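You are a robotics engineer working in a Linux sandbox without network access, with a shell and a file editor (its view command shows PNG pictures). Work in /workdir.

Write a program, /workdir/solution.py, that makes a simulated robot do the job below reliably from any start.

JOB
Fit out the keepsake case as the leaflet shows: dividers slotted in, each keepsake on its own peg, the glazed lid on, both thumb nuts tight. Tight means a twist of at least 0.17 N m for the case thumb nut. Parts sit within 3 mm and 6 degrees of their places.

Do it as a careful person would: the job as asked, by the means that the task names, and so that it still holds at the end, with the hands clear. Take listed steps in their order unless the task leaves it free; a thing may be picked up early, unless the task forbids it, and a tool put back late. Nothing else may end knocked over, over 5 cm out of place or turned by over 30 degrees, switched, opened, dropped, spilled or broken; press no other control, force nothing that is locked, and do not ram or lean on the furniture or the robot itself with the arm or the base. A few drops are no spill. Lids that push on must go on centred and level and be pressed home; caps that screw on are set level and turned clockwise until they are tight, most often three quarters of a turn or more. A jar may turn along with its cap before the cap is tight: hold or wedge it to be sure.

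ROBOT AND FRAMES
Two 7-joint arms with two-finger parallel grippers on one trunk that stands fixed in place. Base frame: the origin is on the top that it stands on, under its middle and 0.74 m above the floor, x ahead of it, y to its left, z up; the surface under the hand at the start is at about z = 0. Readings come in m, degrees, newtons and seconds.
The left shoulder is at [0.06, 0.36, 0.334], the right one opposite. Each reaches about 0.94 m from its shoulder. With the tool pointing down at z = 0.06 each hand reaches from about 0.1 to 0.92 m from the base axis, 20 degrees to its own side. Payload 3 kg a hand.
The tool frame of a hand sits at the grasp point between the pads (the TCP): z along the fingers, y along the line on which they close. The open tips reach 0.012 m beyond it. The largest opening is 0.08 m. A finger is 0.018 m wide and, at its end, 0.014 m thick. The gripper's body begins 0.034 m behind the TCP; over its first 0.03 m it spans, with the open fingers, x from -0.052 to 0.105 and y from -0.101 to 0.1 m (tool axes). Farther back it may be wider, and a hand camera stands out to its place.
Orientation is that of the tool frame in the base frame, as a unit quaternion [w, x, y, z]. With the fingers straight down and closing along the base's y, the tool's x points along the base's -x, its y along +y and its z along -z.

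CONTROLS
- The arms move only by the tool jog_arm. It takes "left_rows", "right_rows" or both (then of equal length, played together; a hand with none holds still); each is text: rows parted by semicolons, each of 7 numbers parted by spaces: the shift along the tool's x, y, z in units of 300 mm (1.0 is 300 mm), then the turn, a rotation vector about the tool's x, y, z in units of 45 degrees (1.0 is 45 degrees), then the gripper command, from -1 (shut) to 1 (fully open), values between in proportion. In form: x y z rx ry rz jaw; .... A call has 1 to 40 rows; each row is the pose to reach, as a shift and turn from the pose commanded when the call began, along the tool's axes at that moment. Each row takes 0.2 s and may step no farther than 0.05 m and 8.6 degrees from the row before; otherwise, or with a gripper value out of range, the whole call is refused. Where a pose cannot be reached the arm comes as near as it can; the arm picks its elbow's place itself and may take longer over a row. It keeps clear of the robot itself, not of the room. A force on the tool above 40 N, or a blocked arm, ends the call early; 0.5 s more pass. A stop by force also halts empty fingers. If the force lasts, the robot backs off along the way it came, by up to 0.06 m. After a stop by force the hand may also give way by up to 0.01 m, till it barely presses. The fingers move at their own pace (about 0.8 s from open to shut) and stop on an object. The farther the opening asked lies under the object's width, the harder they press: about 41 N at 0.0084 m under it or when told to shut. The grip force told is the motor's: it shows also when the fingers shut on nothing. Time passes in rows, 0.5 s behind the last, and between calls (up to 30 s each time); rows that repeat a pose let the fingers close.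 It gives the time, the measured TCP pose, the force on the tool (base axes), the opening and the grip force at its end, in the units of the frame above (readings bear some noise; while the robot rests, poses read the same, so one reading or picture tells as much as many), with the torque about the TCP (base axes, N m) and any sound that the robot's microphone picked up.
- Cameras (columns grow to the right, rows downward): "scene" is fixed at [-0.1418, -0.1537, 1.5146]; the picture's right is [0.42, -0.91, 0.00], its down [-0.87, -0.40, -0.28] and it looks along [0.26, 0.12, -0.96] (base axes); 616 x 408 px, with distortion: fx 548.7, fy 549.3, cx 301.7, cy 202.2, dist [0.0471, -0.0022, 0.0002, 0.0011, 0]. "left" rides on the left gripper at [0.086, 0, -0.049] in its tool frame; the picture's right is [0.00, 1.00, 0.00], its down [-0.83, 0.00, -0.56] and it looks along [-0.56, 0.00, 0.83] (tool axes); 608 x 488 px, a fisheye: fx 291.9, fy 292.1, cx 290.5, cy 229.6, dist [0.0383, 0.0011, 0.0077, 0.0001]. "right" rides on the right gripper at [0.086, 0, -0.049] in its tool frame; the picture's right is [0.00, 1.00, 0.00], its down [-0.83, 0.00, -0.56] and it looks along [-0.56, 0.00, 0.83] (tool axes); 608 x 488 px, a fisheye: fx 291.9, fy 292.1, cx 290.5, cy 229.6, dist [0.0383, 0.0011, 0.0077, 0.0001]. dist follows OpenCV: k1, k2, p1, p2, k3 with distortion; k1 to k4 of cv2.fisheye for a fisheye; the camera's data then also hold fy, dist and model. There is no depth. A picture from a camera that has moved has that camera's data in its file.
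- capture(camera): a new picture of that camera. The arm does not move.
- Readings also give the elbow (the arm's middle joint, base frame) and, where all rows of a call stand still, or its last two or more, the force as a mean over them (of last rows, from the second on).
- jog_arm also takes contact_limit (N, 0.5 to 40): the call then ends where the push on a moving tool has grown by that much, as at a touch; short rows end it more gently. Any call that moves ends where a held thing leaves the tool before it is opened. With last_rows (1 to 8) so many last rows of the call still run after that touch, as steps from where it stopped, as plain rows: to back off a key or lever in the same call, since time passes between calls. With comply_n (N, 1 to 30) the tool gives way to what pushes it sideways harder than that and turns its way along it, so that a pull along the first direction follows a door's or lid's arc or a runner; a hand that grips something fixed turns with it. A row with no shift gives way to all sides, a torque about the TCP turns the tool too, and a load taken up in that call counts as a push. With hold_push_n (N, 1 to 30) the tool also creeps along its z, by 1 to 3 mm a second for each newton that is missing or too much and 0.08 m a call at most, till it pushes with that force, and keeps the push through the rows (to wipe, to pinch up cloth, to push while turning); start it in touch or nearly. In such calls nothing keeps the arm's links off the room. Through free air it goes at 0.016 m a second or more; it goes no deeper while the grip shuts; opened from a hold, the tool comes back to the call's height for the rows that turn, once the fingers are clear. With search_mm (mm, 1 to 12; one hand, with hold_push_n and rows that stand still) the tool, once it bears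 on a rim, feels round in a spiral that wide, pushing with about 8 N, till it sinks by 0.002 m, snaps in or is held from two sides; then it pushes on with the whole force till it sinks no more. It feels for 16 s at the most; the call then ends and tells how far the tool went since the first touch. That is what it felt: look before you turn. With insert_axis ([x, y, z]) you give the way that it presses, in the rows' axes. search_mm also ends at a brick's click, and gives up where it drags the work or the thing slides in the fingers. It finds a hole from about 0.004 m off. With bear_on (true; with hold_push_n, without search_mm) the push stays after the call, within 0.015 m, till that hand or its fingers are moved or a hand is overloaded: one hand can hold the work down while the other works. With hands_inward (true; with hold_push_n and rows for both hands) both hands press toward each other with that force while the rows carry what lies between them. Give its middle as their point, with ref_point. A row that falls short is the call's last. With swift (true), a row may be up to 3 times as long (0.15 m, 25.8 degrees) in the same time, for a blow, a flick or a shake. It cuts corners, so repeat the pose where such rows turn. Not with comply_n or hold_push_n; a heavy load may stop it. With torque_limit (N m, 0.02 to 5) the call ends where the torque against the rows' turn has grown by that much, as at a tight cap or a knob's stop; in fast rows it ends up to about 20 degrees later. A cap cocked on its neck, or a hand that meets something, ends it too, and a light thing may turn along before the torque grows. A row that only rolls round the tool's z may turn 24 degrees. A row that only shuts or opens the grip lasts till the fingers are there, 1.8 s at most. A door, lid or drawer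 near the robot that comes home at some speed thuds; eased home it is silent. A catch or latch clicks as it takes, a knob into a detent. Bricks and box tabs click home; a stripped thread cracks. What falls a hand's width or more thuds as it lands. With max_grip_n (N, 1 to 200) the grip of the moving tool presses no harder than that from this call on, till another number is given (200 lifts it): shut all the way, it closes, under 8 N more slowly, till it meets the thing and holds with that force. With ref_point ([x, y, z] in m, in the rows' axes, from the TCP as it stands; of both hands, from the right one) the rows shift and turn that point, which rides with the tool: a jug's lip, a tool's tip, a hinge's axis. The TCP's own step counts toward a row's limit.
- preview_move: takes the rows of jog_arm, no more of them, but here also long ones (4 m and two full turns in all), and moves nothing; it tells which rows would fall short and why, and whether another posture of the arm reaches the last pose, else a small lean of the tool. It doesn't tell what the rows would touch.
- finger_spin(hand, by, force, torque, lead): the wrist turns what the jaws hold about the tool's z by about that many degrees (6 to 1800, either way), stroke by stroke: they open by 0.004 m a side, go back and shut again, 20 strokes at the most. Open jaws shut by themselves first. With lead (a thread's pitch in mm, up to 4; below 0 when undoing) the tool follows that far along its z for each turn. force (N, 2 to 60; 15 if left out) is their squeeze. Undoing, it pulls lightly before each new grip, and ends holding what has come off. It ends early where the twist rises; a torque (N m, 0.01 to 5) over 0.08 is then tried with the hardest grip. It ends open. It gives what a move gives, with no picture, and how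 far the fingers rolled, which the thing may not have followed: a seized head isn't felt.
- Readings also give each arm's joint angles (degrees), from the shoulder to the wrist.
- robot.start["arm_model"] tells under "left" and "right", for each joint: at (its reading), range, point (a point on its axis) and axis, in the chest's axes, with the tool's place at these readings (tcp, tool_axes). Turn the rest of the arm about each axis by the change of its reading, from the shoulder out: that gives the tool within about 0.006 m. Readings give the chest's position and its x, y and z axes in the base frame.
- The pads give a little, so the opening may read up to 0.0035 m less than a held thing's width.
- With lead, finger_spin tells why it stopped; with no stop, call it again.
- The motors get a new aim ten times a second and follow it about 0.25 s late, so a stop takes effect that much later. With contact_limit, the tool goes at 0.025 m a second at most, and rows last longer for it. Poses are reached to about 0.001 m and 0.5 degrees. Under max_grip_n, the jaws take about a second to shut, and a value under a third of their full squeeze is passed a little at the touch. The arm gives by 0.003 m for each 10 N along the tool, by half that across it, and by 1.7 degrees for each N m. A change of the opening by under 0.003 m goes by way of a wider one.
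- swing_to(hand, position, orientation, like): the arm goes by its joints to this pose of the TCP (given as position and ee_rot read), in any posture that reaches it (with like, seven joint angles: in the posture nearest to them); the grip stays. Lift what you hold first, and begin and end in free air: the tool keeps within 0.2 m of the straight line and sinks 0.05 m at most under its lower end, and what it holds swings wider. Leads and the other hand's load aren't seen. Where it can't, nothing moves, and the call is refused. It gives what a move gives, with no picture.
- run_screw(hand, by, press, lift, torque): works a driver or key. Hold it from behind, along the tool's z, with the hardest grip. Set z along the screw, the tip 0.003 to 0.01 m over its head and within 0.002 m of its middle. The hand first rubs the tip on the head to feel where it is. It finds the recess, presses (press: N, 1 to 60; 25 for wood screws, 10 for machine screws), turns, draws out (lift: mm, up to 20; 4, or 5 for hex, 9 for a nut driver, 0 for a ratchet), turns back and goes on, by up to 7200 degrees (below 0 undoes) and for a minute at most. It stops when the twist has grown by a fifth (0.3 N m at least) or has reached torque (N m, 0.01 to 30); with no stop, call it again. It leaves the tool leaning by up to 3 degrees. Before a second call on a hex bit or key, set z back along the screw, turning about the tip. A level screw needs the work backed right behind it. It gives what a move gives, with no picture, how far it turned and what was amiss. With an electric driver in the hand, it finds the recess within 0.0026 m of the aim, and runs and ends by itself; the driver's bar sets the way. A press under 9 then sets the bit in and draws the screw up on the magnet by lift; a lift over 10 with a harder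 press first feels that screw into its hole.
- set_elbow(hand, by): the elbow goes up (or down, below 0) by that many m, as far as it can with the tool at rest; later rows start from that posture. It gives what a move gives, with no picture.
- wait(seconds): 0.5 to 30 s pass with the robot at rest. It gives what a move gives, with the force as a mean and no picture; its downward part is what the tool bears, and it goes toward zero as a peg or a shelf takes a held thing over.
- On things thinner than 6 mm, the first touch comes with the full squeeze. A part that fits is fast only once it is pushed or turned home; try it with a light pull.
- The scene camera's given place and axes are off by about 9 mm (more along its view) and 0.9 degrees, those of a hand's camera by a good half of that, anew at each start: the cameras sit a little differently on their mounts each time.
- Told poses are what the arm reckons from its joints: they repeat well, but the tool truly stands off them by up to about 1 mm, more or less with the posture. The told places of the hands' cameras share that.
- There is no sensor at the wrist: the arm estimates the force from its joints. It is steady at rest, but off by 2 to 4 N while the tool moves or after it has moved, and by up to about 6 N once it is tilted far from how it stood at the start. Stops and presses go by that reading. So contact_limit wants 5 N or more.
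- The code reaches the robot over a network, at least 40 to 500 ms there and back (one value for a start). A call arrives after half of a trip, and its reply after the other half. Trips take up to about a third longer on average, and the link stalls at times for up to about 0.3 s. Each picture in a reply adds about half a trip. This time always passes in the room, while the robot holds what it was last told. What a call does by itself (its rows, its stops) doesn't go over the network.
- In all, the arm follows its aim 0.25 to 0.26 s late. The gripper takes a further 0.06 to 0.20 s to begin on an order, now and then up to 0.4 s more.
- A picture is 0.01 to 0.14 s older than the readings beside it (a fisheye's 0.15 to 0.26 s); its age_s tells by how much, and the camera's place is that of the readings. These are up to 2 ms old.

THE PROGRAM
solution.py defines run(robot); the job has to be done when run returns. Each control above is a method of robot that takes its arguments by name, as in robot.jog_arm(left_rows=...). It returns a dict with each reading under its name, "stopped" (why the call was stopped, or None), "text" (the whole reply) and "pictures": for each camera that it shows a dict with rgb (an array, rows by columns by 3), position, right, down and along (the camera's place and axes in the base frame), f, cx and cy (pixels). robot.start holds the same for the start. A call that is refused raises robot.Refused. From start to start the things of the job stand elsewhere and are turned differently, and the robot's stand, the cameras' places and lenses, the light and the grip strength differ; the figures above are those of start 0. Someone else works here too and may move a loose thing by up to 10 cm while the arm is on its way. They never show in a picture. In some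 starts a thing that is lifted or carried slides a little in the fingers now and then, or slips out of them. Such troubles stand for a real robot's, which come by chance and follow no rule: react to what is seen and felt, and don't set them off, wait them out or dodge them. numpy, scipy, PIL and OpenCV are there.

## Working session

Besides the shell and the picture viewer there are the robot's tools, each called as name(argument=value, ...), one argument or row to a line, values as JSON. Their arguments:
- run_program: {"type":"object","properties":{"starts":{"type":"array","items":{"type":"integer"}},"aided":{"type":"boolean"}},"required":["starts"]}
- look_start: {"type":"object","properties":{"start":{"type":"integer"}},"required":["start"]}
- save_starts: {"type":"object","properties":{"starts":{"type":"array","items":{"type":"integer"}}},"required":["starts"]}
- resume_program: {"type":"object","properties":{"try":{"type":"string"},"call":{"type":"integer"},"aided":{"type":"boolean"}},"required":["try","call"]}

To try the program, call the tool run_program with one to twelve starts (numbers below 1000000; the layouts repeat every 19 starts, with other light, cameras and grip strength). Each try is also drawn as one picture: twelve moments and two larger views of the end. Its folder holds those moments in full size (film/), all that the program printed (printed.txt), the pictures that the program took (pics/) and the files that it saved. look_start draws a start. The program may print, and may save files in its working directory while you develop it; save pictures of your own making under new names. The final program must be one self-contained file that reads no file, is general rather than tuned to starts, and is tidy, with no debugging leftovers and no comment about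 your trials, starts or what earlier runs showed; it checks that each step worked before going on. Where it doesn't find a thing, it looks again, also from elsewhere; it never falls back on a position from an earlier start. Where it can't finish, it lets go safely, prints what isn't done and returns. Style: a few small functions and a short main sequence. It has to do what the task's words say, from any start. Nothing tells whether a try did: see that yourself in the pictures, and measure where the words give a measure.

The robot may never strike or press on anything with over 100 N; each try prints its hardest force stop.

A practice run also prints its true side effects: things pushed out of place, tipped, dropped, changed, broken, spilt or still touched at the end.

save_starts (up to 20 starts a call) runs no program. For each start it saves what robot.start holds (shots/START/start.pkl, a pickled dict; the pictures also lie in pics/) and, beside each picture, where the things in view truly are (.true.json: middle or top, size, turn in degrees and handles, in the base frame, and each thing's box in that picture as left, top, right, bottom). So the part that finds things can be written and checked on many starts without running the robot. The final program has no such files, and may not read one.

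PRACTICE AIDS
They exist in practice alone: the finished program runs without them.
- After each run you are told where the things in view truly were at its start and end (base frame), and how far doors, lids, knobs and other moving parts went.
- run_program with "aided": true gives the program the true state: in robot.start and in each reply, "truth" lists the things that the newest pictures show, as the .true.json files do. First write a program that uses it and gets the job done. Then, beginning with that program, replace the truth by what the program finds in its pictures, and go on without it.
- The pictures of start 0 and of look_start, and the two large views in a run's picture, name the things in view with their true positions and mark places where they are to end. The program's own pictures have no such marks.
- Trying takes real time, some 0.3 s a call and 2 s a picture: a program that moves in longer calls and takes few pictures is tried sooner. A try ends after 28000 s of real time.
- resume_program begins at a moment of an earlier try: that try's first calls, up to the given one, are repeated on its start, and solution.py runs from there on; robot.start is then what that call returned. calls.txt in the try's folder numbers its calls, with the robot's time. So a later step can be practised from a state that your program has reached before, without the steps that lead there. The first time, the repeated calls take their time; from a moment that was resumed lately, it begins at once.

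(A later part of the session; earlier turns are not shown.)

```bash
cd /workdir/dev; cat p4_arm.py p5_bench.py p6_survey.py
```

```text
# ---------------------------------------------------------------- arms

OPEN = 0.08
SLACK = np.array([0.5 * MM] * 3 + [0.3] * 3)
TUCKED = [55, -10, -85, 125, 0, 60, -30]


def rows_between(stances, step, turn):
    """Stances along straight lines through the given ones, no farther apart than step and turn."""
    rows = []
    for start, end in itertools.pairwise(np.array(stances, float)):
        count = np.ceil(max(np.linalg.norm((end - start)[:3]) / step, np.abs(end - start)[3:].sum() / turn) - 1e-6)
        rows.extend(np.linspace(start, end, int(count) + 1)[1:])
    return rows or [stances[-1]]


def raised(stance, by):
    return stance + [0, 0, by, 0, 0, 0]


class Arm:
    """One arm. Its measured stance (at) stays within SLACK of the one last asked for (aim)."""

    def __init__(self, robot, side):
        self.robot, self.side = robot, side
        self.sign = 1 if side == "left" else -1
        self.shoulder = np.array(robot.start["arm_model"][side]["point"][0][:2])
        self.rest = np.array([0.45, 0.62 * self.sign, 0.38, 0, 0, 0])
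        self.gap, self.mount = OPEN, None
        self.read(robot.start)
        self.aim = self.at

    def read(self, reply):
        w, *xyz = reply[self.side + "_ee_rot"]
        self.tool = frame(*reply[self.side + "_position"])
        self.tool[:3, :3] = Rotation.from_quat([*xyz, w]).as_matrix()
        self.at = self.stance(self.tool)
        self.opening = reply[self.side + "_opening"]
        self.twisted = abs(reply[self.side + "_joint angles"][2]) > 80
        return reply

    def polar(self, point):
        x, y = point[:2] - self.shoulder
        return np.array([np.hypot(x, y), np.degrees(np.arctan2(y, x))])

    def easy_yaw(self, point):
        """The yaw at which the wrist is in the middle of its range."""
        return self.polar(point)[1] - 45 * self.sign

    def stance(self, tool):
        return stance_of(tool, self.easy_yaw(tool[:3, 3]))

    def strain(self, stance):
        """A cost for how near a stance is to the limits of reach and of the wrist."""
        wrist = apply(tool_frame(stance), [0, 0, -0.21])
        radius, twist = self.polar(wrist)[0], abs(stance[3] - self.easy_yaw(stance))
        if twist > 152 or not 0.24 < radius < 0.82:
            return np.inf
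        return (twist / 110) ** 4 + 30 * max(0, 0.32 - radius, radius - 0.7)

    def text(self, rows):
        moves = [inverse(tool_frame(self.aim)) @ tool_frame(row) for row in rows]
        numbers = [(*move[:3, 3] / 0.3, *Rotation.from_matrix(move[:3, :3]).as_rotvec(degrees=True) / 45,
                    2 * self.gap / OPEN - 1) for move in moves]
        return {self.side + "_rows": "; ".join(" ".join(f"{value:.6f}" for value in row) for row in numbers)}

    def jog(self, rows, **options):
        """Play rows; tells whether they all ran."""
        for first in range(0, len(rows), 40):
            chunk = rows[first:first + 40]
            stopped = self.read(self.robot.jog_arm(**self.text(chunk), **options))["stopped"]
            astray = np.any(np.abs(self.at - chunk[-1]) > 16 * SLACK)
            self.aim = self.at if stopped or astray else chunk[-1]
            if "left the tool" in str(stopped):
                raise Trouble("it slipped out of the fingers")
            if stopped or astray:
                return False
        return True

    def move(self, *stances, step=0.04, turn=8.0, **options):
        """Go in straight lines through free air."""
        through = self.jog(rows_between([self.aim, *stances], step, turn), **options)
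        if not through and np.any(np.abs(self.at - stances[-1]) > 6 * SLACK):
            raise Trouble(f"the {self.side} hand did not get through")
        self.aim = self.at + np.clip(self.aim - self.at, -SLACK, SLACK)

    def tuck(self):
        """Swing to the resting place, in a posture that turns the shoulder out of the other hand's way."""
        self.read(self.robot.swing_to(hand=self.side, position=self.rest[:3].tolist(), orientation=[0, 0, 1, 0], like=TUCKED))
        self.aim = self.at

    def arc(self, start, end):
        """Stances from start to end that swing round the shoulder."""
        ends = [np.r_[self.polar(stance), stance[2:]] for stance in (start, end)]
        count = int(np.linalg.norm((end - start)[:3]) / 0.038) + 2
        return [np.r_[self.shoulder + apply(frame(yaw=azimuth), [radius, 0, 0])[:2], rest]
                for radius, azimuth, *rest in np.linspace(*ends, count)]

    def reaches(self, stances):
        rows = rows_between([self.aim, *stances], 0.04, 12)
        rows = [rows[index] for index in np.unique(np.linspace(0, len(rows) - 1, 40).round().astype(int))]
        return "every row is in reach" in self.robot.preview_move(**self.text(rows))

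    def grip(self, gap, force=200):
        self.gap = float(np.clip(gap, 0, OPEN))
        self.jog([self.aim] * 3, max_grip_n=force)

    def lower(self, stance, step, limit):
        """Feel down to stance; tells how much higher the hand stays."""
        self.jog(rows_between([self.aim, raised(stance, -2 * MM)], step, 8), contact_limit=limit)
        return self.at[2] - stance[2]

    def look(self):
        self.read(self.robot.wait(seconds=0.5))
        picture = self.robot.capture(camera=self.side)["pictures"][self.side]
        return View(picture, self.opening, np.eye(4) if self.mount is None else self.mount)


# ---------------------------------------------------------------- the bench and the room on it

HAND_BODY = np.vstack([Block(box).skin(spacing * MM) for *box, spacing in [
    (0, 0, 30, 202, -36, -34, 5), (0, 0, 44, 202, -105, -44, 10), (-38, 0, 28, 32, -46, -45, 5),
    (84, 0, 22, 26, -51, -50, 5), (26.5, 0, 157, 30, -100, -64, 12)]] + [Turned(*[(50, z) for z in range(-300, -100, 24)]).skin()])
# The arms keep the hands out of these zones round their bases and round the mast.
BASE_ZONE, MAST_ZONE = Turned((104, 0), (104, 900)), Turned((66, 0), (66, 35), (53, 36), (53, 900))
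Move = namedtuple("Move", "cost arm stances plan")


def hand_points(gap):
    fingers = [(x, side * (gap / 2 + out * finger_thickness(z)), z) for z in np.linspace(-0.033, 0.012, 16)
               for x in (-0.009, 0, 0.009) for side in (-1, 1) for out in (0, 0.5, 1)]
    return np.vstack([fingers, HAND_BODY])


def distinct(moves):
    """The moves, without those that end much like an earlier one."""
    while moves:
        best = moves[0]
        yield best
        moves = [move for move in moves if move.arm is not best.arm or np.any(np.abs(move.stances[-1] - best.stances[-1]) > 20 * SLACK)]


class Thing:
    """A loose thing with its seat in the case; its pose is None while nobody knows where it is."""

    def __init__(self, name, seat=None):
        self.name, self.kind, self.shape, self.seat = name, KINDS[name], KINDS[name].shape, seat
        self.pose, self.seated, self.doubtful, self.misses = None, False, False, 0


class Bench:
    """Both arms and all that stands on the table. One arm works at a time; the other is parked."""

    def __init__(self, robot, parts):
        self.robot, self.parts = robot, parts
        self.arms = [Arm(robot, "left"), Arm(robot, "right")]
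        self.case, self.mat, self.walls = Thing("case"), None, []
        self.fixtures = [(MAST, frame()), *[(ARM_BASE, frame(*arm.shoulder)) for arm in self.arms]]
        self.zones = [(MAST_ZONE, [-0.02, 0, 0]), *[(BASE_ZONE, [*arm.shoulder, 0]) for arm in self.arms]]
        self.load, self.in_hand, self.width, self.taken_at = None, None, 0.0, None
        self.unsure, self.surveys = False, 0

    def place_case(self, pose):
        self.case.pose = level(pose, MAT_Z)
        for part in self.parts:
            if part.seated:
                part.pose = self.case.pose @ part.seat

    def outfit(self):
        """The case with the dividers and the lid that it has so far."""
        return Assembly((CASE, frame()), *[(part.shape, part.seat) for part in self.parts if part.seated and not part.kind.round])

    def obstacles(self, without=None):
        things = [thing for thing in (self.case, *self.parts) if thing.pose is not None]
        studs = [] if self.case.pose is None else [(STUDS, self.case.pose)]
        return self.fixtures + studs + [(thing.shape, thing.pose) for thing in things if thing not in (without, self.load)]

    def in_front(self, of):
        """What may hide a part of a thing."""
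        return self.obstacles(of) + [(MAT, self.mat @ frame(z=-MM))]

    def ground(self, points):
        """The height of the mat or the table under points."""
        if self.mat is None:
            return MAT_Z
        return MAT_Z * np.all(np.abs(apply(inverse(self.mat), points)[..., :2]) < MAT.halves[0, :2], axis=-1)

    def clearance(self, points, without=None):
        return np.min([shape.distance(apply(inverse(pose), points)) for shape, pose in self.obstacles(without) + self.walls], axis=0)

    def room(self, points, without=None):
        """How far points stay from all that stands about; below zero if they touch it or the ground."""
        if np.any(points[:, 2] < self.ground(points) + 0.4 * MM):
            return -1.0
        outside = min(zone.distance(points - middle).min() for zone, middle in self.zones)
        return outside if outside < 0 else min(4 * outside, self.clearance(points, without).min())

    def cramp(self, tools, gap, without=None):
        """A cost for how tight it gets for the hand at these tool frames."""
        points = hand_points(gap)
        room = self.room(np.vstack([apply(tool, points) for tool in tools]), without)
        return 4 * np.exp(-room / 0.006) if room > MM else np.inf

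    def hidden(self, part, tool):
        """Whether something stands between the camera and the part's foot."""
        return self.room(np.linspace((part.pose @ part.kind.middle)[:3, 3], (tool @ CAMERA_MOUNT)[:3, 3], 30), part) < 0.012

    def route(self, arm, stance):
        """The lowest roomy way for the hand and its load to go up, over, and down to stance."""
        points = hand_points(arm.gap)[::2]
        if self.load:
            points = np.vstack([points, apply(self.in_hand, self.load.kind.skin[::3])])
        ways = []
        for height, turn_first in itertools.product((0.12, 0.16, 0.22, 0.29, 0.36), (None, True, False)):
            start, end = (raised(at, max(0, height - at[2])) for at in (arm.aim, stance))
            bend = start if turn_first is None else np.r_[start[:3], end[3:]] if turn_first else np.r_[end[:3], start[3:]]
            way = arm.arc(start, bend) + arm.arc(bend, end)
            passed = np.vstack([apply(tool_frame(row), points) for row in rows_between(way, 0.05, 15)])
            ways.append((self.room(passed), way + [stance]))
            if ways[-1][0] > 0.012:
                break
        return max(ways, key=lambda way: way[0])[1]

    def park(self):
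        """Take the working arm out of the way, which also untwists it."""
        arm = self.arm
        if np.allclose(arm.at[:3], arm.rest[:3], atol=0.005):
            return
        if not arm.jog(rows_between([arm.aim, *self.route(arm, arm.rest)], 0.04, 8)):
            arm.move(raised(arm.aim, max(0, 0.3 - arm.aim[2])))
        arm.tuck()

    def use(self, arm):
        if arm is not self.arm:
            self.park()
            self.arm = arm

    def choose(self, options, arms=None, gap=None):
        """Of options (cost, tool frames to pass, plan), go to the start of the best one that an arm can do.

        arms gives each arm that may be used a cost; without it, the working arm goes on.
        """
        moves = []
        for (cost, tools, plan), (arm, extra) in itertools.product(options, (arms or {self.arm: 0}).items()):
            stances = [arm.stance(tool) for tool in tools]
            strain = max(arm.strain(stance) for stance in stances)
            moves.append(Move(cost + extra + strain + 0.7 * (arm is not self.arm), arm, stances, plan))
        moves = sorted((move for move in moves if move.cost < 50), key=lambda move: move.cost)
        for afresh in (self.arm.twisted, True) if moves else ():
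            if afresh:
                self.park()
            for move in itertools.islice(distinct(moves), 15):
                self.use(move.arm)
                move.arm.gap = gap or move.arm.gap
                route = self.route(move.arm, move.stances[0])
                if move.arm.reaches(route + move.stances):
                    move.arm.move(*route)
                    return move
        raise Trouble("no hand finds room to get there")


# ---------------------------------------------------------------- looking round

LOOKOUTS = [
    {"left": [(0.44, 0.45, 0.30, 0, 25), (0.42, 0.15, 0.30, 0, 25), (0.30, 0.0, 0.30, -10, 35)],
     "right": [(0.49, -0.17, 0.30, 0, 25), (0.30, -0.08, 0.30, 10, 35), (0.30, 0.12, 0.30, 10, 35)]},
    {"left": [(0.36, 0.55, 0.24, 30, 25), (0.52, 0.48, 0.24, 0, 0), (0.42, 0.22, 0.22, -30, 25), (0.20, 0.08, 0.22, -80, 15)],
     "right": [(0.54, -0.28, 0.22, 45, 0), (0.40, -0.30, 0.22, 0, 25), (0.42, 0.0, 0.22, 30, 25), (0.20, -0.08, 0.22, 80, 15)]},
]


def look_from(bench, stances):
    views = []
    for tool in map(tool_frame, stances):
        try:
            bench.choose([(bench.cramp([tool], OPEN), [tool], None)], gap=OPEN)
            views.append(bench.arm.look())
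        except Trouble as trouble:
            print("No look from there:", trouble)
    return views


def search(bench, thing, sights):
    """Look for a thing all over the table; its pose becomes None if it is not to be seen."""
    kind, thing.pose = thing.kind, None
    free = (spot for spot in likely_spots(kind, sights)
            if not kind.round or bench.room(spot[None, :3, 3]) > 4 * MM and on_table(spot, sights))
    found = [examine(kind, spot, sights, bench.ground, bench.obstacles()) for spot in itertools.islice(free, 4)]
    thing.pose = max(found, key=lambda each: each[0])[1]
    thing.doubtful = thing.pose is not None and kind.round and lean(thing.pose) > 1


def calibrate(bench, views):
    """Learn how the working arm's camera sits on its mount, from pictures of the case."""
    arm, kind, case = bench.arm, bench.case.kind, bench.case.pose
    if case is None:
        sights = [Sight(view, bench.fixtures) for view in views]
        rough = [rough_poses(kind, spot, sights, bench.ground)[0] for spot in itertools.islice(likely_spots(kind, sights), 3)]
        case = level(max(rough, key=lambda each: each.gain).pose, MAT_Z)
    (x, y), side = case[:2, 3], -arm.sign
    stances = [(x + 0.04, y, 0.2, 0, 15), (x + 0.01, y, 0.11, 0, 10), (x, y + side * 0.045, 0.12, side * 90),
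               (x - 0.02, y, 0.11, side * 180)]
    arm.mount, case = fit_mount(views + look_from(bench, stances), case)
    bench.place_case(case @ frame(yaw=180 * (np.sin(np.radians(heading(case))) > 0)))
    for view in views:
        view.camera = view.told @ arm.mount


def find_mat(bench, views):
    """Find the mat, and with it the leaflet and the wall behind it."""
    kind, sights = KINDS["mat"], [Sight(view, bench.obstacles()) for view in views]
    rough, = rough_poses(kind, next(likely_spots(kind, sights)), sights, lambda points: 0)
    bench.mat = fit(MAT, level(rough.pose, 0), views, (8, 8, 0.1), (0.01, 0.01, 2), (12, 4, 1), bench.obstacles()).pose
    behind = frame(*bench.mat[:2, 3], 0, wrap(heading(bench.mat), 180)) @ frame(0.1855)
    bench.fixtures.append((LEAFLET, behind @ frame(z=0.005, pitch=30)))
    bench.walls.append((WALL, behind))


def make_out(bench, views):
    """Find the case, and all loose parts that do not show where they were."""
    if bench.mat is None:
        find_mat(bench, views)
    sights = [Sight(view, bench.fixtures, bench.mat) for view in views]
    case = fit(bench.outfit(), bench.case.pose, views, (3, 3, 0.5), (0.1, 0.1, 1))
    if case.support < 0.5:
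        search(bench, bench.case, sights)
        case = case._replace(pose=case.pose if bench.case.pose is None else bench.case.pose)
    bench.place_case(case.pose)
    for part in bench.parts:
        if part.pose is not None and not part.seated and likeness(part.kind, part.pose[None], sights)[1] < 0.3:
            part.pose = None
    for sight, (shape, pose) in itertools.product(sights, bench.obstacles()[len(bench.fixtures):]):
        sight.cover(shape, pose)
    for part in sorted((part for part in bench.parts if part.pose is None), key=lambda part: -len(part.kind.skin) * (not part.kind.round)):
        search(bench, part, sights)
        for sight in sights if part.pose is not None else ():
            sight.cover(part.shape, part.pose)


def forget(bench):
    for part in bench.parts:
        part.pose = part.pose if part.seated else None


def survey(bench):
    """Look over the table with both hands; if something is missing, look from elsewhere and begin afresh."""
    views, bench.unsure = [], False
    for _ in LOOKOUTS:
        lookouts = LOOKOUTS[bench.surveys % len(LOOKOUTS)]
        bench.surveys += 1
        if views:
            forget(bench)
        for arm in sorted(bench.arms, key=lambda arm: arm is not bench.arm):
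            bench.use(arm)
            seen = look_from(bench, lookouts[arm.side])
            if arm.mount is None:
                calibrate(bench, seen)
            views += seen
        make_out(bench, views)
        if all(part.pose is not None for part in bench.parts):
            return


def note_holders(bench):
    """The dividers stand in little blocks that stay behind."""
    for part in bench.parts:
        if "divider" in part.name and part.pose is not None:
            bench.fixtures += [(HOLDER, part.pose @ frame(side * 0.72 * part.shape.halves[0, 0])) for side in (-1, 1)]


def viewpoints(bench, part, views):
    """Places from which to look at a part, the cheaper the more they differ from those of the views so far."""
    for yaw, pitch in itertools.product(range(0, 360, 30), (-15, 0, 20)):
        tool = tool_frame([*(part.pose @ part.kind.middle)[:3, 3], yaw, pitch]) @ frame(z=-0.07)
        alike = sum(max(0, 1 - apart(tool @ CAMERA_MOUNT, view.told)[0] / 0.16) for view in views)
        yield bench.cramp([tool], OPEN) + 4 * bench.hidden(part, tool) + 6 * alike + abs(pitch) / 60, [tool], None


def look_closer(bench, part):
    """Look from three sides at where a small part was, and find anew where and how it rests."""
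    views, before = [], part.pose @ part.kind.middle
    for arms in (dict.fromkeys(bench.arms, 0), None, None):
        bench.choose(viewpoints(bench, part, views), arms, OPEN)
        views.append(bench.arm.look())
    search(bench, part, [Sight(view, bench.obstacles(part), bench.mat) for view in views])
    part.doubtful = part.doubtful and apart(before, part.pose @ part.kind.middle)[0] > 0.03


def locate(bench, part):
    """Make sure where and how a part rests."""
    if part.doubtful and not part.kind.round:
        part.pose = None
    for _ in range(4):
        if part.pose is None or bench.unsure:
            survey(bench)
        if part.pose is not None and part.doubtful:
            look_closer(bench, part)
        if part.pose is not None and not part.doubtful:
            return
    raise Trouble("it is nowhere to be seen")
```

```bash
cd /workdir/dev; cat p7_steps.py
```

```text
# ---------------------------------------------------------------- taking a part

APPROACH = 0.11
PITCHES = np.arange(-48, 64, 3)
PITCHED = np.array([tool_frame([0, 0, 0, 0, pitch]) for pitch in PITCHES])
HAND_DEPTHS = np.min(PITCHED[:, 2, :3] @ hand_points(OPEN).T, axis=1)
PAD_SPOTS = np.array([(0, 3), (3, 5), (4, 8), (2, 9.5)]) * MM


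def set_down_pose(kind, in_hand):
    """The cost and the tool frame for setting a held thing down at the origin: standing if can be, else lying."""
    poses = PITCHED @ in_hand
    tilts = np.degrees(np.arccos(np.clip(poses[:, 2, 2], -1, 1)))
    depths = np.min(poses[:, 2, :3] @ kind.skin.T, axis=1) + poses[:, 2, 3]
    drops = np.maximum(0, depths - HAND_DEPTHS + 1.5 * MM)
    costs = np.where(tilts < kind.steady, 4 * tilts / kind.steady, 10 + abs(tilts - 90) / 10) + abs(PITCHES) / 50 + (drops / MM) ** 2 / 2
    best = np.argmin(costs)
    return costs[best], frame(*-(poses[best] @ kind.middle)[:2, 3], drops[best] - depths[best]) @ PITCHED[best]


def upright_grips(kind):
    """Costs and tool frames, in the part's frame, from which it can go straight into the case."""
    return [(rank * (kind.role == "divider"), frame(yaw=turn) @ frame(x, y, kind.hold, *angles) @ FINGERS_DOWN)
            for turn in kind.turns for rank, (x, y, *angles) in enumerate(kind.handles)]


def slanted_grips(part):
    """The same for a keepsake or nut that lies on its side or stands in a tight place, and has to be set down first."""
    waist, into_part = apply(part.pose, part.kind.waist * UP), inverse(part.pose)
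    ways = [(0, yaw, 0) for yaw in range(0, 360, 15)]
    if 45 < lean(part.pose) < 135:
        ways = [((askew / 15) ** 2, heading(part.pose, 2) + end + askew, roll)
                for end in (0, 180) for askew in range(-40, 41, 10) for roll in (0, -10, 10)]
    for (cost, yaw, roll), pitch, (low, ahead) in itertools.product(ways, range(-39, 60, 3), PAD_SPOTS):
        grip = into_part @ tool_frame([*waist, yaw, pitch, roll]) @ frame(np.sign(pitch) * low, 0, -ahead)
        yield cost + set_down_pose(part.kind, inverse(grip))[0] + (ahead / (8 * MM)) ** 4, grip


def grip_options(bench, part, grips, gap):
    """Those of the grips that leave the hand room, the easiest first."""
    ranked = []
    for cost, grip in grips:
        stances = [arm.stance(part.pose @ grip) for arm in bench.arms]
        pitch, roll = stances[0][4:]
        cost += abs(pitch) / 50 + abs(roll) / 6
        if -40 < pitch < 60 and abs(roll) < 16:
            ranked.append((cost + min(map(Arm.strain, bench.arms, stances)), cost, grip))
    for _, cost, grip in sorted((each for each in ranked if each[0] < 40), key=lambda each: each[0]):
        tools = [part.pose @ grip @ frame(z=-back) for back in (APPROACH, 0.06, 0.04, 0.02, 0)]
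        if bench.cramp(tools[-1:], gap, part) < np.inf:
            yield cost + bench.cramp(tools, gap, part) + 2 * bench.hidden(part, tools[-1]), tools[::4], grip


def approach(bench, part):
    """Bring a hand to a short way from the part. Returns its grip, and whether that lets it put the part in."""
    seat, gap = bench.case.pose @ part.seat, part.kind.gap
    far = {arm: min(8, arm.strain(np.r_[seat[:3, 3], arm.easy_yaw(seat[:3, 3]), 0, 0])) for arm in bench.arms}
    try:
        move = bench.choose(grip_options(bench, part, upright_grips(part.kind), gap), far, gap)
        return move.plan, far[move.arm] < 8
    except Trouble:
        if not part.kind.round:
            raise
    options = itertools.islice(grip_options(bench, part, slanted_grips(part), gap + 0.006), 250)
    return bench.choose(options, dict.fromkeys(bench.arms, 0), gap + 0.006).plan, False


def close_in(bench, part, grip):
    """Bring the fingers round the part in steps, keeping it in sight."""
    arm, before, views = bench.arm, part.pose, []
    for back, options in ((0.04, {}), (0, {"contact_limit": 10}), (0, {"contact_limit": 10})):
        views.append(arm.look())
        pose = sharpen(part.kind, before, views, bench.in_front(part)).pose
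        edges = fit(part.shape, pose, views[-1:], 0.5, 0.2, (1,), bench.in_front(part))
        paint = likeness(part.kind, pose[None], [Sight(views[-1], bench.obstacles(part), bench.mat)])[1]
        if edges.support < 0.3 or paint < -0.45:
            raise Trouble("it is not where it was")
        part.pose = pose
        arm.move(arm.stance(pose @ grip @ frame(z=-back)), step=0.02, **options)


def take(bench, part):
    """Grip and lift a part. Tells whether it can go into the case in this grip."""
    grip, direct = approach(bench, part)
    close_in(bench, part, grip)
    arm = bench.arm
    in_hand = inverse(arm.tool) @ part.pose
    arm.grip(0, part.kind.force)
    arm.grip(0, part.kind.force)
    if arm.opening < 1.5 * MM:
        arm.grip(part.kind.gap)
        raise Trouble("the fingers shut on nothing")
    bench.load, bench.width, bench.taken_at = part, arm.opening, arm.tool
    bench.in_hand = frame(y=-(in_hand @ grip)[1, 3]) @ in_hand
    part.pose = None
    arm.move(raised(arm.aim, 0.02), step=0.005)
    return direct


# ---------------------------------------------------------------- putting it down or in

PLAY = {"divider": ((1, 0.4, 0.2), (0.2, 0.1, 0.4)), "lid": ((1.5, 0.7, 1.5), (3, 2, 0.7))}
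NUDGES = np.array([(0, 0), (0, 0), (1, 0), (-1, 0), (0, 1), (0, -1)]) * 1.7 * MM


def look_at_load(bench):
    """Find how the load sits in the fingers now."""
    view, kind = bench.arm.look(), bench.load.kind
    play = PLAY.get(kind.role, ((2, 0.5, 3), (0.3, 0.3, 0.01)))
    found = fit(Assembly((kind.shape, bench.in_hand)), view.tool, [view], *play, (16, 6, 2, 1))
    if found.support < 0.45:
        raise Trouble("it does not show in the fingers as it should")
    change = inverse(view.tool) @ found.pose
    if kind.round:
        # One picture tells little along the line of sight, so only a clear slide counts.
        sight = (bench.in_hand @ kind.middle - CAMERA_MOUNT)[:3, 3]
        slide = change[2, 3] - change[0, 3] * sight[2] / sight[0]
        change = frame(z=slide * (abs(slide) > 2 * MM))
    bench.in_hand = change @ bench.in_hand
    return view


def let_go(bench, kind):
    """Open the fingers a little and draw them back."""
    arm = bench.arm
    arm.grip(arm.opening + (0.012 if kind.role == "lid" else 3.5 * MM))
    bench.load = None
    for back, step in ((0.02, 0.005), (0.045, 0.02)):
        arm.move(arm.stance(tool_frame(arm.aim) @ frame(z=-back)), step=step)


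def free_spots(bench, count=16):
    """Places with the most room about them, on the mat if can be."""
    spots = np.array([(x, y, 0.02) for x in np.arange(0.18, 0.52, 0.02) for y in np.arange(-0.3, 0.56, 0.02)])
    spots = spots[np.ptp(bench.ground(spots[:, None] + 0.035 * SPOKES), axis=1) == 0]
    merit = np.minimum(bench.clearance(spots), 0.09) - 0.1 * np.abs(spots[:, 1]) + 2 * bench.ground(spots)
    return [frame(x, y, bench.ground(np.array([x, y, 0]))) for x, y, _ in spots[np.argsort(-merit)[:count * 4:4]]]


def rest_options(bench, kind):
    """Ways to set the load down where it can be seen and taken again; the lid goes back where it was."""
    if kind.role == "lid":
        yield 0, [frame(z=0.04) @ bench.taken_at, bench.taken_at], None
        return
    tool = set_down_pose(kind, bench.in_hand)[1]
    for spot, yaw in itertools.product(free_spots(bench), range(0, 360, 30)):
        down = spot @ frame(yaw=yaw) @ tool
        tools, rest = [frame(z=0.04) @ down, down, down @ frame(z=-0.065)], down @ bench.in_hand
        skin = apply(rest, kind.skin)
        if bench.clearance(skin).min() > 0.01 and (kind.round or np.all(bench.ground(skin))):
            cost = bench.cramp(tools, kind.gap) + 10 * abs(spot[1, 3])
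            if lean(rest) > 45:
                next_tool = tool_frame([*(rest @ kind.middle)[:2, 3], spot[2, 3] + 0.02, heading(rest, 2) + 180, -30, 0])
                cost += min(20, bench.cramp([next_tool], kind.gap) + min(arm.strain(arm.stance(next_tool)) for arm in bench.arms))
            yield cost, tools, None


def set_down(bench):
    """Put the load on a free spot, upright if the grip allows, to take it anew."""
    part, arm = bench.load, bench.arm
    stance = bench.choose(rest_options(bench, part.kind)).stances[1]
    arm.lower(raised(stance, -2 * MM), 1.2 * MM, 6 if part.kind.round else 15)
    pose, part.doubtful = tool_frame(stance) @ bench.in_hand, part.kind.round
    part.pose = pose if part.kind.round else level(pose, MAT_Z)
    let_go(bench, part.kind)


def seat_options(bench, part):
    """Ways to hold the part in its seat, by the room that they leave for the hand; a low keepsake may lean a little."""
    kind, hand = part.kind, hand_points(bench.arm.opening + MM)
    unturned = frame(yaw=heading(FINGERS_DOWN @ bench.in_hand)) if kind.round else np.eye(4)
    leans = (0, -3.5, 3.5, -7, 7) if kind.role == "keepsake" and kind.hold < 0.028 else (0,)
    for yaw, roll in itertools.product(kind.turns, leans):
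        seat = part.seat @ frame(yaw=yaw) @ frame(z=0.006, roll=roll) @ frame(z=-0.006) @ unturned
        tool = bench.case.pose @ seat @ inverse(bench.in_hand)
        room = bench.room(np.vstack([apply(frame(z=over) @ tool, hand) for over in (1.5 * MM, 0.012)]))
        if room > -1.5 * MM:
            yield 2.5 * max(0, 3 - room / MM) + abs(roll) / 10, [frame(z=kind.hover) @ tool, tool], seat


def take_aim(bench, part):
    """Hover over the seat and look at both the part and the case; returns the stance that seats it."""
    arm = bench.arm
    seat = bench.choose(seat_options(bench, part)).plan
    view = look_at_load(bench)
    hiding = [(part.shape, view.tool @ bench.in_hand)] + [(each.shape, each.pose) for each in bench.parts if each.seated and each.kind.round]
    case = fit(bench.outfit(), bench.case.pose, [view], (2.5, 2.5, 0.3), (0.07, 0.07, 0.7), (12, 4, 1), hiding)
    if case.support < 0.5:
        bench.unsure = True
        raise Trouble("the case is not where it was")
    bench.place_case(case.pose)
    nudge = NUDGES[part.misses % len(NUDGES)]
    return arm.stance(case.pose @ seat @ inverse(bench.in_hand) @ frame(*nudge) @ inverse(view.tool) @ arm.tool)


def wiggle(entry):
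    """Rows that circle outward and inward again while they sink a little way past entry."""
    share = np.linspace(0, 1, 40)
    radius, angle = 3 * MM * (1 - np.abs(2 * share - 1)), 10 * np.pi * share
    return entry + np.c_[radius * np.cos(angle), radius * np.sin(angle), -(1.5 + 4.5 * share) * MM, np.zeros((40, 3))]


def goes_in(arm, kind, goal):
    """Lower the load from just over its seat, and tell whether it got there."""
    near = arm.jog(rows_between([arm.aim, raised(goal, kind.entry + 4 * MM)], 0.01, 8), contact_limit=10)
    if kind.round:
        return near and arm.lower(goal, MM, 7) < kind.home
    return near and arm.jog(wiggle(raised(goal, kind.entry)), contact_limit=25) and arm.lower(goal, 1.4 * MM, 15) < kind.home


def insert(bench, part):
    """Lower the part into its seat; where it catches, lift it and take aim again."""
    # A divider that has caught is turned in the fingers, and has to be set straight first.
    for _ in range(1 if part.kind.role == "divider" else 4):
        goal = take_aim(bench, part)
        if goes_in(bench.arm, part.kind, goal):
            return
        part.misses += 1
        bench.arm.move(raised(goal, part.kind.hover), step=0.005)
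    raise Trouble("it does not go in")


def check_seat(bench, part):
    """Look whether the part sits in its seat."""
    arm = bench.arm
    arm.grip(0.05)
    view, seat = arm.look(), bench.case.pose @ part.seat
    found = fit(part.shape, seat, [view], 1, (1.5, 1.5, 0.01) if part.kind.round else 0.3, (4, 1), bench.obstacles(part))
    if found.support < 0.4 or np.any(apart(seat, found.pose) > (3 * MM, 6)):
        raise Trouble("it does not sit in its place")
    part.seated, part.pose = True, seat


# ---------------------------------------------------------------- the thumb nuts

TWIST = 0.26


def tighten(bench, part):
    """Spin the nut down its stud until the twist is reached."""
    arm, seat = bench.arm, bench.case.pose @ part.seat
    nut, bench.load = arm.tool @ bench.in_hand, None
    for by in (360, 1080, 1080, 1080, 1080):
        reply = arm.read(bench.robot.finger_spin(hand=arm.side, by=by, force=20, torque=TWIST, lead=1.0))
        arm.aim, arm.gap = arm.at, arm.opening
        guess = frame(*arm.at[:2], max(seat[2, 3], nut[2, 3] - reply["fingers rolled"] / 360 * MM))
        found = fit(part.shape, guess, [arm.look()], (1.5, 1.5, 1), (0.1, 0.1, 0.01))
        if found.support < 0.5:
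            raise Trouble("it did not take the thread")
        nut = found.pose
        if "torque asked for" in str(reply["stopped"]) and nut[2, 3] < seat[2, 3] + 2 * MM:
            bench.place_case(frame(*(nut - seat)[:3, 3]) @ bench.case.pose)
            return
        arm.move(np.r_[nut[:2, 3], nut[2, 3] + part.kind.hold, arm.aim[3], 0, 0])
    raise Trouble("it does not come tight")


# ---------------------------------------------------------------- the job

def leaflet_parts():
    """The parts in the leaflet's order, with their seats; the case's x runs to the right, its y to the back."""
    keepsakes = ["urchin shell", "pine cone", "thread reel", "table bell",
                 "bottle cork", "chess pawn", "toy lighthouse", "painted egg"]
    return [Thing("long divider", frame(z=FLOOR)),
            *[Thing("short divider", frame(x, 0, FLOOR, 90)) for x in (-CELL, CELL, 0)],
            *[Thing(name, frame((n % 4 - 1.5) * CELL, (0.5 - n // 4) * CELL, FLOOR)) for n, name in enumerate(keepsakes)],
            Thing("lid", frame(z=RIM)),
            *[Thing("thumb nut", frame(x, 0, RIM + LID_HEIGHT)) for x in (STUD_X, -STUD_X)]]


def free_hand(bench):
    """After trouble: set down what the hand still holds, and back away."""
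    arm = bench.arm
    arm.read(bench.robot.wait(seconds=0.5))
    try:
        if bench.load and arm.opening > max(0.6 * bench.width, 0.8 * MM):
            arm.move(raised(arm.aim, 0.05), step=0.01)
            return set_down(bench)
        bench.load = None
        arm.move(arm.stance(tool_frame(arm.aim) @ frame(z=-0.04)), step=0.01)
    except (Trouble, bench.robot.Refused) as trouble:
        print("The hand does not come free:", trouble)
        bench.unsure = True


def install(bench, part):
    """Get one part into its place, looking for it again and trying anew after any trouble."""
    for attempt in range(12):
        try:
            if bench.load:
                set_down(bench)
            if attempt in (5, 9):
                forget(bench)
            locate(bench, part)
            if not take(bench, part):
                continue
            insert(bench, part)
            if part.kind.role == "nut":
                tighten(bench, part)
            let_go(bench, part.kind)
            return check_seat(bench, part)
        except (Trouble, bench.robot.Refused) as trouble:
            print(f"{part.name}: {trouble}")
            part.doubtful = True
            free_hand(bench)
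    raise Trouble(f"the {part.name} could not be put in its place")


def retire(bench):
    """Put down what the hand may still hold, and take it out of the way."""
    if bench.load:
        free_hand(bench)
    try:
        bench.park()
    except (Trouble, bench.robot.Refused) as trouble:
        print("The hand is not parked:", trouble)


def run(robot):
    bench = Bench(robot, leaflet_parts())
    try:
        for bench.arm in bench.arms:
            bench.arm.move(raised(bench.arm.aim, max(0, 0.37 - bench.arm.aim[2])))
            bench.park()
        survey(bench)
        note_holders(bench)
        for part in bench.parts:
            install(bench, part)
        print("The case is fitted out.")
    except (Trouble, robot.Refused) as trouble:
        print(f"Stopped: {trouble}. Not done:", ", ".join(part.name for part in bench.parts if not part.seated))
    retire(bench)
```

```bash
cd /workdir/dev; cat hook.py; echo ------; cat mksub.py; echo -----; cat k3.py; echo ----; cat k4.py; echo ----; cat lg.sh; ls ..
```

```text
# ---------------------------------------------------------------- DEV ONLY
import pickle, time, traceback, builtins, resource
np.set_printoptions(precision=4, suppress=True, linewidth=250)
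def P(T): return np.r_[T[:3,3]*1000,Rotation.from_matrix(T[:3,:3]).as_euler('ZYX',degrees=True)].round(1).tolist()
def mm(v): return (v*[1e3,1e3,1e3,1,1,1]).round(1).tolist()
TN={'case':'keepsake case','lid':'glazed case lid','thumb nut':'case thumb nut'}
LOG=open('log.txt','w',buffering=1); DEV=dict(fits=[],states=[],loads=[],depth=0)
def log(*a): builtins.print('#%d t%.0f'%(DEV['spy'].n,DEV['spy'].last['time_s']),*a,file=LOG)
class Abort(BaseException): pass
class Skip(BaseException): pass
def print(*a):
    log('PRINT',*a); builtins.print(*a); DEV['prints']=DEV.get('prints',0)+1
    if DEV['prints']==DEV.get('patience',99): raise Skip()
class Spy:
    def __init__(s, robot):
        s.r=robot; s.start=robot.start; s.Refused=robot.Refused; s.n=0; s.shots={}; s.last=robot.start; s.truth={}; DEV['spy']=s; s.note(robot.start)
    def note(s,r):
        names={t['name'] for t in r.get('truth') or []}
        b=DEV.get('bench')
        for n in names:
            new=[t for t in r['truth'] if t['name']==n]; old=s.truth.get(n)
            if old and not (b and b.load and TN.get(b.load.name,b.load.name)==n):
                for t in new:
                    o=min(old,key=lambda o:np.linalg.norm(np.subtract(o['centre'],t['centre'])))
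                    if np.linalg.norm(np.subtract(o['centre'],t['centre']))>.0025 and len(new)<=len(old) and not (b and DEV.get('part') and TN.get(DEV['part'].name,DEV['part'].name)==n and t['centre'][2]>.025 and abs(t['centre'][0]-b.case.pose[0,3])<.08): log('TRUTH-CHANGE',n,o['centre'],'->',t['centre'],'tilt',t['tilt'])
            if old and len(new)<len(old): 
                for t in new: old=sorted(old,key=lambda o:np.linalg.norm(np.subtract(o['centre'],t['centre'])))[1:]
                new=new+old
            s.truth[n]=new
    def __getattr__(s,name):
        def call(**kw):
            if s.last['time_s']>DEV.get('limit',2600): raise Abort()
            r=getattr(s.r,name)(**kw); s.n+=1
            if name=='capture':
                h=kw['camera']; c={k:v for k,v in r['pictures'][h].items() if k!='rgb'}; c.update(truth=r.get('truth'),hand=h,opening=s.last.get(h+'_opening'),call=s.n)
                s.shots[s.n]=c; s.note(r)
            elif name!='preview_move':
                s.last=r
                extra=[l[:200] for l in r['text'].split('\n') if l.strip() and not l.startswith(('left_','right_','chest','time_s','truth','stops so far')) and 'joints allow' not in l and 'as much as was asked' not in l]
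                if extra or (r['stopped'] and 'as much as was asked' not in r['stopped']): log(name,'STOP' if r['stopped'] else '',r['stopped'],extra,[round(x) for x in r[kw['hand']+'_joint angles']] if 'hand' in kw else '')
            elif 'every row is in reach' not in r: log('preview',r['text'][:160].replace('\n',' '))
            return r
        return call
def nearest_truth(name,c):
    ts=DEV['spy'].truth.get(TN.get(name,name))
    return min(ts,key=lambda t:np.linalg.norm(np.subtract(t['centre'],c))) if ts else None
def terr(thing,pose=None):
    pose=thing.pose if pose is None else pose
    if pose is None: return 'NONE '+str([(t['centre'],t['tilt']) for t in DEV['spy'].truth.get(TN.get(thing.name,thing.name),[])])
    c=(pose@thing.kind.middle)[:3,3]; t=nearest_truth(thing.name,c)
    if t is None: return 'at %s tilt %d'%((c*1e3).round().tolist(),lean(pose))
    e=(c-t['centre'])*1e3; bad=np.linalg.norm(e[:2])>6 or abs(lean(pose)-t['tilt'])>15
    return '%sat %s err %s tilt %d/%d'%('BAD ' if bad else '',(c*1e3).round().tolist(),e.round(1).tolist(),lean(pose),t['tilt'])
def state(b):
    return dict(call=DEV['spy'].n,arm=b.arm.side,mounts=[a.mount for a in b.arms],gaps=[a.gap for a in b.arms],case=b.case.pose,mat=b.mat,parts=[(p.pose,p.seated) for p in b.parts],fix=[(('leaflet' if s is LEAFLET else 'holder'),p) for s,p in b.fixtures[3:]])
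def dump(): pickle.dump(dict(shots=DEV['spy'].shots,states=DEV['states'],loads=DEV['loads']),open('meta.pkl','wb'))
def watch(name,after=None,before=None,owner=None):
    old=getattr(owner,name) if owner else globals()[name]
    def new(*a,**k):
        n=len(DEV['fits']); pre=before(*a) if before else None
        try: r=old(*a,**k)
        except Trouble as e:
            log(name,'TROUBLE',e,' '.join(DEV['fits'][n:][-12:])); raise
        if after:
            m=after(r,pre,*a)
            if m is not None: log(name,m,'|',' '.join(DEV['fits'][n:][-12:]))
        return r
    setattr(owner,name,new) if owner else globals().__setitem__(name,new)
_fit=fit
def fit(*a,**k):
    r=_fit(*a,**k); DEV['fits'].append('%s%.2f/%d'%('' if lean(r.pose)<3 else '%d:'%lean(r.pose),r.support,r.count)); DEV['fit']=r; return r
def pre_install(b,p):
    DEV['part']=p; DEV['states'].append(state(b)); dump(); log('=====',p.name,'cpu %.0f'%time.process_time())
def pre_load(b):
    DEV['loads'].append((DEV['spy'].n+2,b.load.name,b.in_hand)); return b.in_hand
def held(b): return str(P(FINGERS_DOWN@b.in_hand))+' '+terr(b.load,b.arm.tool@b.in_hand)
watch('search',lambda r,_,b,t,s: t.name+' '+terr(t))
watch('calibrate',lambda r,_,b,v: '%s mount %s case %s'%(b.arm.side,P(b.arm.mount),P(b.case.pose)))
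watch('install',None,pre_install)
_install=install
def install(b,p):
    if b.parts.index(p) not in DEV.get('subset',range(15)): return
    DEV['prints']=0
    try: _install(b,p)
    except Skip:
        log('SKIP',p.name); DEV['prints']=-99; free_hand(b)
watch('approach',lambda r,_,b,p: '%s %s direct %s'%(b.arm.side,mm(b.arm.stance(p.pose@r[0])),r[1]))
watch('look_closer',lambda r,_,b,p: terr(p)+' doubtful %s'%p.doubtful)
watch('close_in',lambda r,_,b,p,g: terr(p))
watch('goes_in',lambda r,_,*a: 'MISS' if not r else None)
watch('take',lambda r,_,b,p: 'width %.1f in hand %s'%(b.width*1e3,P(FINGERS_DOWN@b.in_hand)))
watch('look_at_load',lambda r,pre,b: 'change %s %s'%(P(inverse(pre)@b.in_hand),terr(b.load,b.arm.tool@b.in_hand)),pre_load)
watch('take_aim',lambda r,_,b,p: 'goal %s case %s %s'%(mm(r),P(b.case.pose)[:4],(nearest_truth('case',np.zeros(3)) or {}).get('centre')))
watch('lower',lambda r,_,a,s,*k: 'left %.1f lag %s F %s'%(r*1e3,mm(a.at-s)[:4],DEV['spy'].last[a.side+'_contact_force']+DEV['spy'].last[a.side+'_wrist_torque']),owner=Arm)
watch('set_down',lambda r,p,b: terr(p),lambda b:b.load)
watch('check_seat',lambda r,_,b,p: terr(p)+' fit '+str(P(inverse(p.pose)@DEV['fit'].pose)))
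watch('tighten',lambda r,_,b,p: str(DEV['spy'].truth.get('case thumb nut')))
def J(arm): return [round(x) for x in DEV['spy'].last[arm.side+'_joint angles']]
watch('tuck',lambda r,pre,a: None if abs(J(a)[0]-40)<15 and abs(pre[2])<70 else '%s %s -> %s'%(a.side,pre,J(a)),lambda a: J(a),owner=Arm)
watch('make_out',lambda r,_,b,v: 'mat %s case %s'%(P(b.mat),P(b.case.pose)))
_Bench=Bench
class Bench(_Bench):
    def __init__(s,*a): super().__init__(*a); DEV['bench']=s
_run=run
def run(robot):
    robot=Spy(robot)
    try: globals().get('main',_run)(robot)
    except Abort: builtins.print('DEV ABORT')
    except Exception: builtins.print(traceback.format_exc()); log(traceback.format_exc())
    log('END cpu %.0f rss %.0f MB'%(time.process_time(),resource.getrusage(resource.RUSAGE_SELF).ru_maxrss/1e3)); dump()
------
"""mksub.py OUT limit patience n:i,j,k ... : dev add-on that lets each layout do only some parts"""
import json,sys
sig={}
for n in range(19):
    d=json.load(open(f'/workdir/shots/{n}/pics/000_scene.true.json')); ts=d if isinstance(d,list) else d['things']
    sig[n]={t['name']:t['centre'][:2] for t in ts if t['name'] in ('keepsake case','pine cone','painted egg','chess pawn','urchin shell','glazed case lid')}
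sub={int(a.split(':')[0]):[int(i) for i in a.split(':')[1].split(',')] for a in sys.argv[4:]}
open(sys.argv[1],'w').write(f'''

SIG={sig}
SUB={sub}
def main(robot):
    DEV['limit'],DEV['patience']={sys.argv[2]},{sys.argv[3]}
    T={{t['name']:t['centre'][:2] for t in robot.start.get('truth') or []}}
    n=min(SIG,key=lambda n:np.mean([np.linalg.norm(np.subtract(T[k],v)) for k,v in SIG[n].items() if k in T] or [9]))
    if T and n in SUB: DEV['subset']=SUB[n]
    log('layout',n,DEV.get('subset'))
    _run(robot)
''')
-----
from k2 import *
def test(name,quiet=False):
    r=recal(Run(name)); b=bench_at(r); b.fixtures=b.fixtures[:3]; b.mat=None; views=survey_views(r); T=truths(views)
    for p in b.parts: p.pose=None
    t0=time.process_time(); make_out(b,views); out=[]
    for p in b.parts:
        ts=T.get(TN.get(p.name,p.name))
        if p.pose is None: out.append('%s NONE'%p.name); continue
        c=(p.pose@p.kind.middle)[:3,3]
        if not ts: out.append('%s no truth'%p.name); continue
        t=min(ts,key=lambda t:np.linalg.norm(c-t['centre'])); e=np.linalg.norm(c[:2]-t['centre'][:2])*1e3
        if e>3.5 or abs(lean(p.pose)-t['tilt'])>12: out.append('%s d%.0f tilt %d/%d'%(p.name,e,lean(p.pose),t['tilt']))
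    print(name,'cpu %.0f'%(time.process_time()-t0),out,flush=True)
if __name__=='__main__':
    for name in sys.argv[1:]: test(name)
----
from k2 import *
# k4.py RUN kind... : candidate dump with all other parts known from truth
name=sys.argv[1]
r=recal(Run(name)); b=bench_at(r); b.fixtures=b.fixtures[:4]; views=survey_views(r); T=truths(views)
for kn in sys.argv[2:]:
    for p in b.parts:
        ts=T[TN.get(p.name,p.name)]; t=ts[[q for q in b.parts if q.name==p.name].index(p)%len(ts)]
        p.pose=None if p.name==kn or (p.kind.round and list(KINDS).index(p.name)>list(KINDS).index(kn)) else frame(*t['centre'],t['yaw'],t['tilt'])@inverse(p.kind.middle)
    sights=[Sight(v,b.obstacles(),b.mat) for v in views]
    k=KINDS[kn]; print(kn,[(t['centre'],t['tilt']) for t in T[TN.get(kn,kn)]])
    free=(s for s in likely_spots(k,sights) if not k.round or b.room(s[None,:3,3])>4*MM and on_table(s,sights))
    for spot in itertools.islice(free,5):
        out=[]
        for rough in rough_poses(k,spot,sights,b.ground):
            if rough.share<0: continue
            sh=sharpen(k,rough.pose,views,b.obstacles()); g,s=likeness(k,sh.pose[None],sights)
            out.append('[g%.3f s%.2f > g%.3f s%.2f sup%.2f/%d %s]'%(*rough[:2],g[0],s[0],sh.support,sh.count,near(k,sh.pose,T)))
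        print('  ',P(spot)[[0,1]],*out)
----
#!/bin/bash
# lg.sh RUN [width]
grep -v ' preview \| search \|take TROUBLE\|approach TROUBLE\|calibrate\|make_out' /workdir/runs/$1/log.txt | cut -d'|' -f1 | sed 's/, / /g; s/\.0\b//g; s/ $//' | cut -d' ' -f1,3- | cut -c1-${2:-150}
dev
pics
runs
shots
solution.py
start0
```

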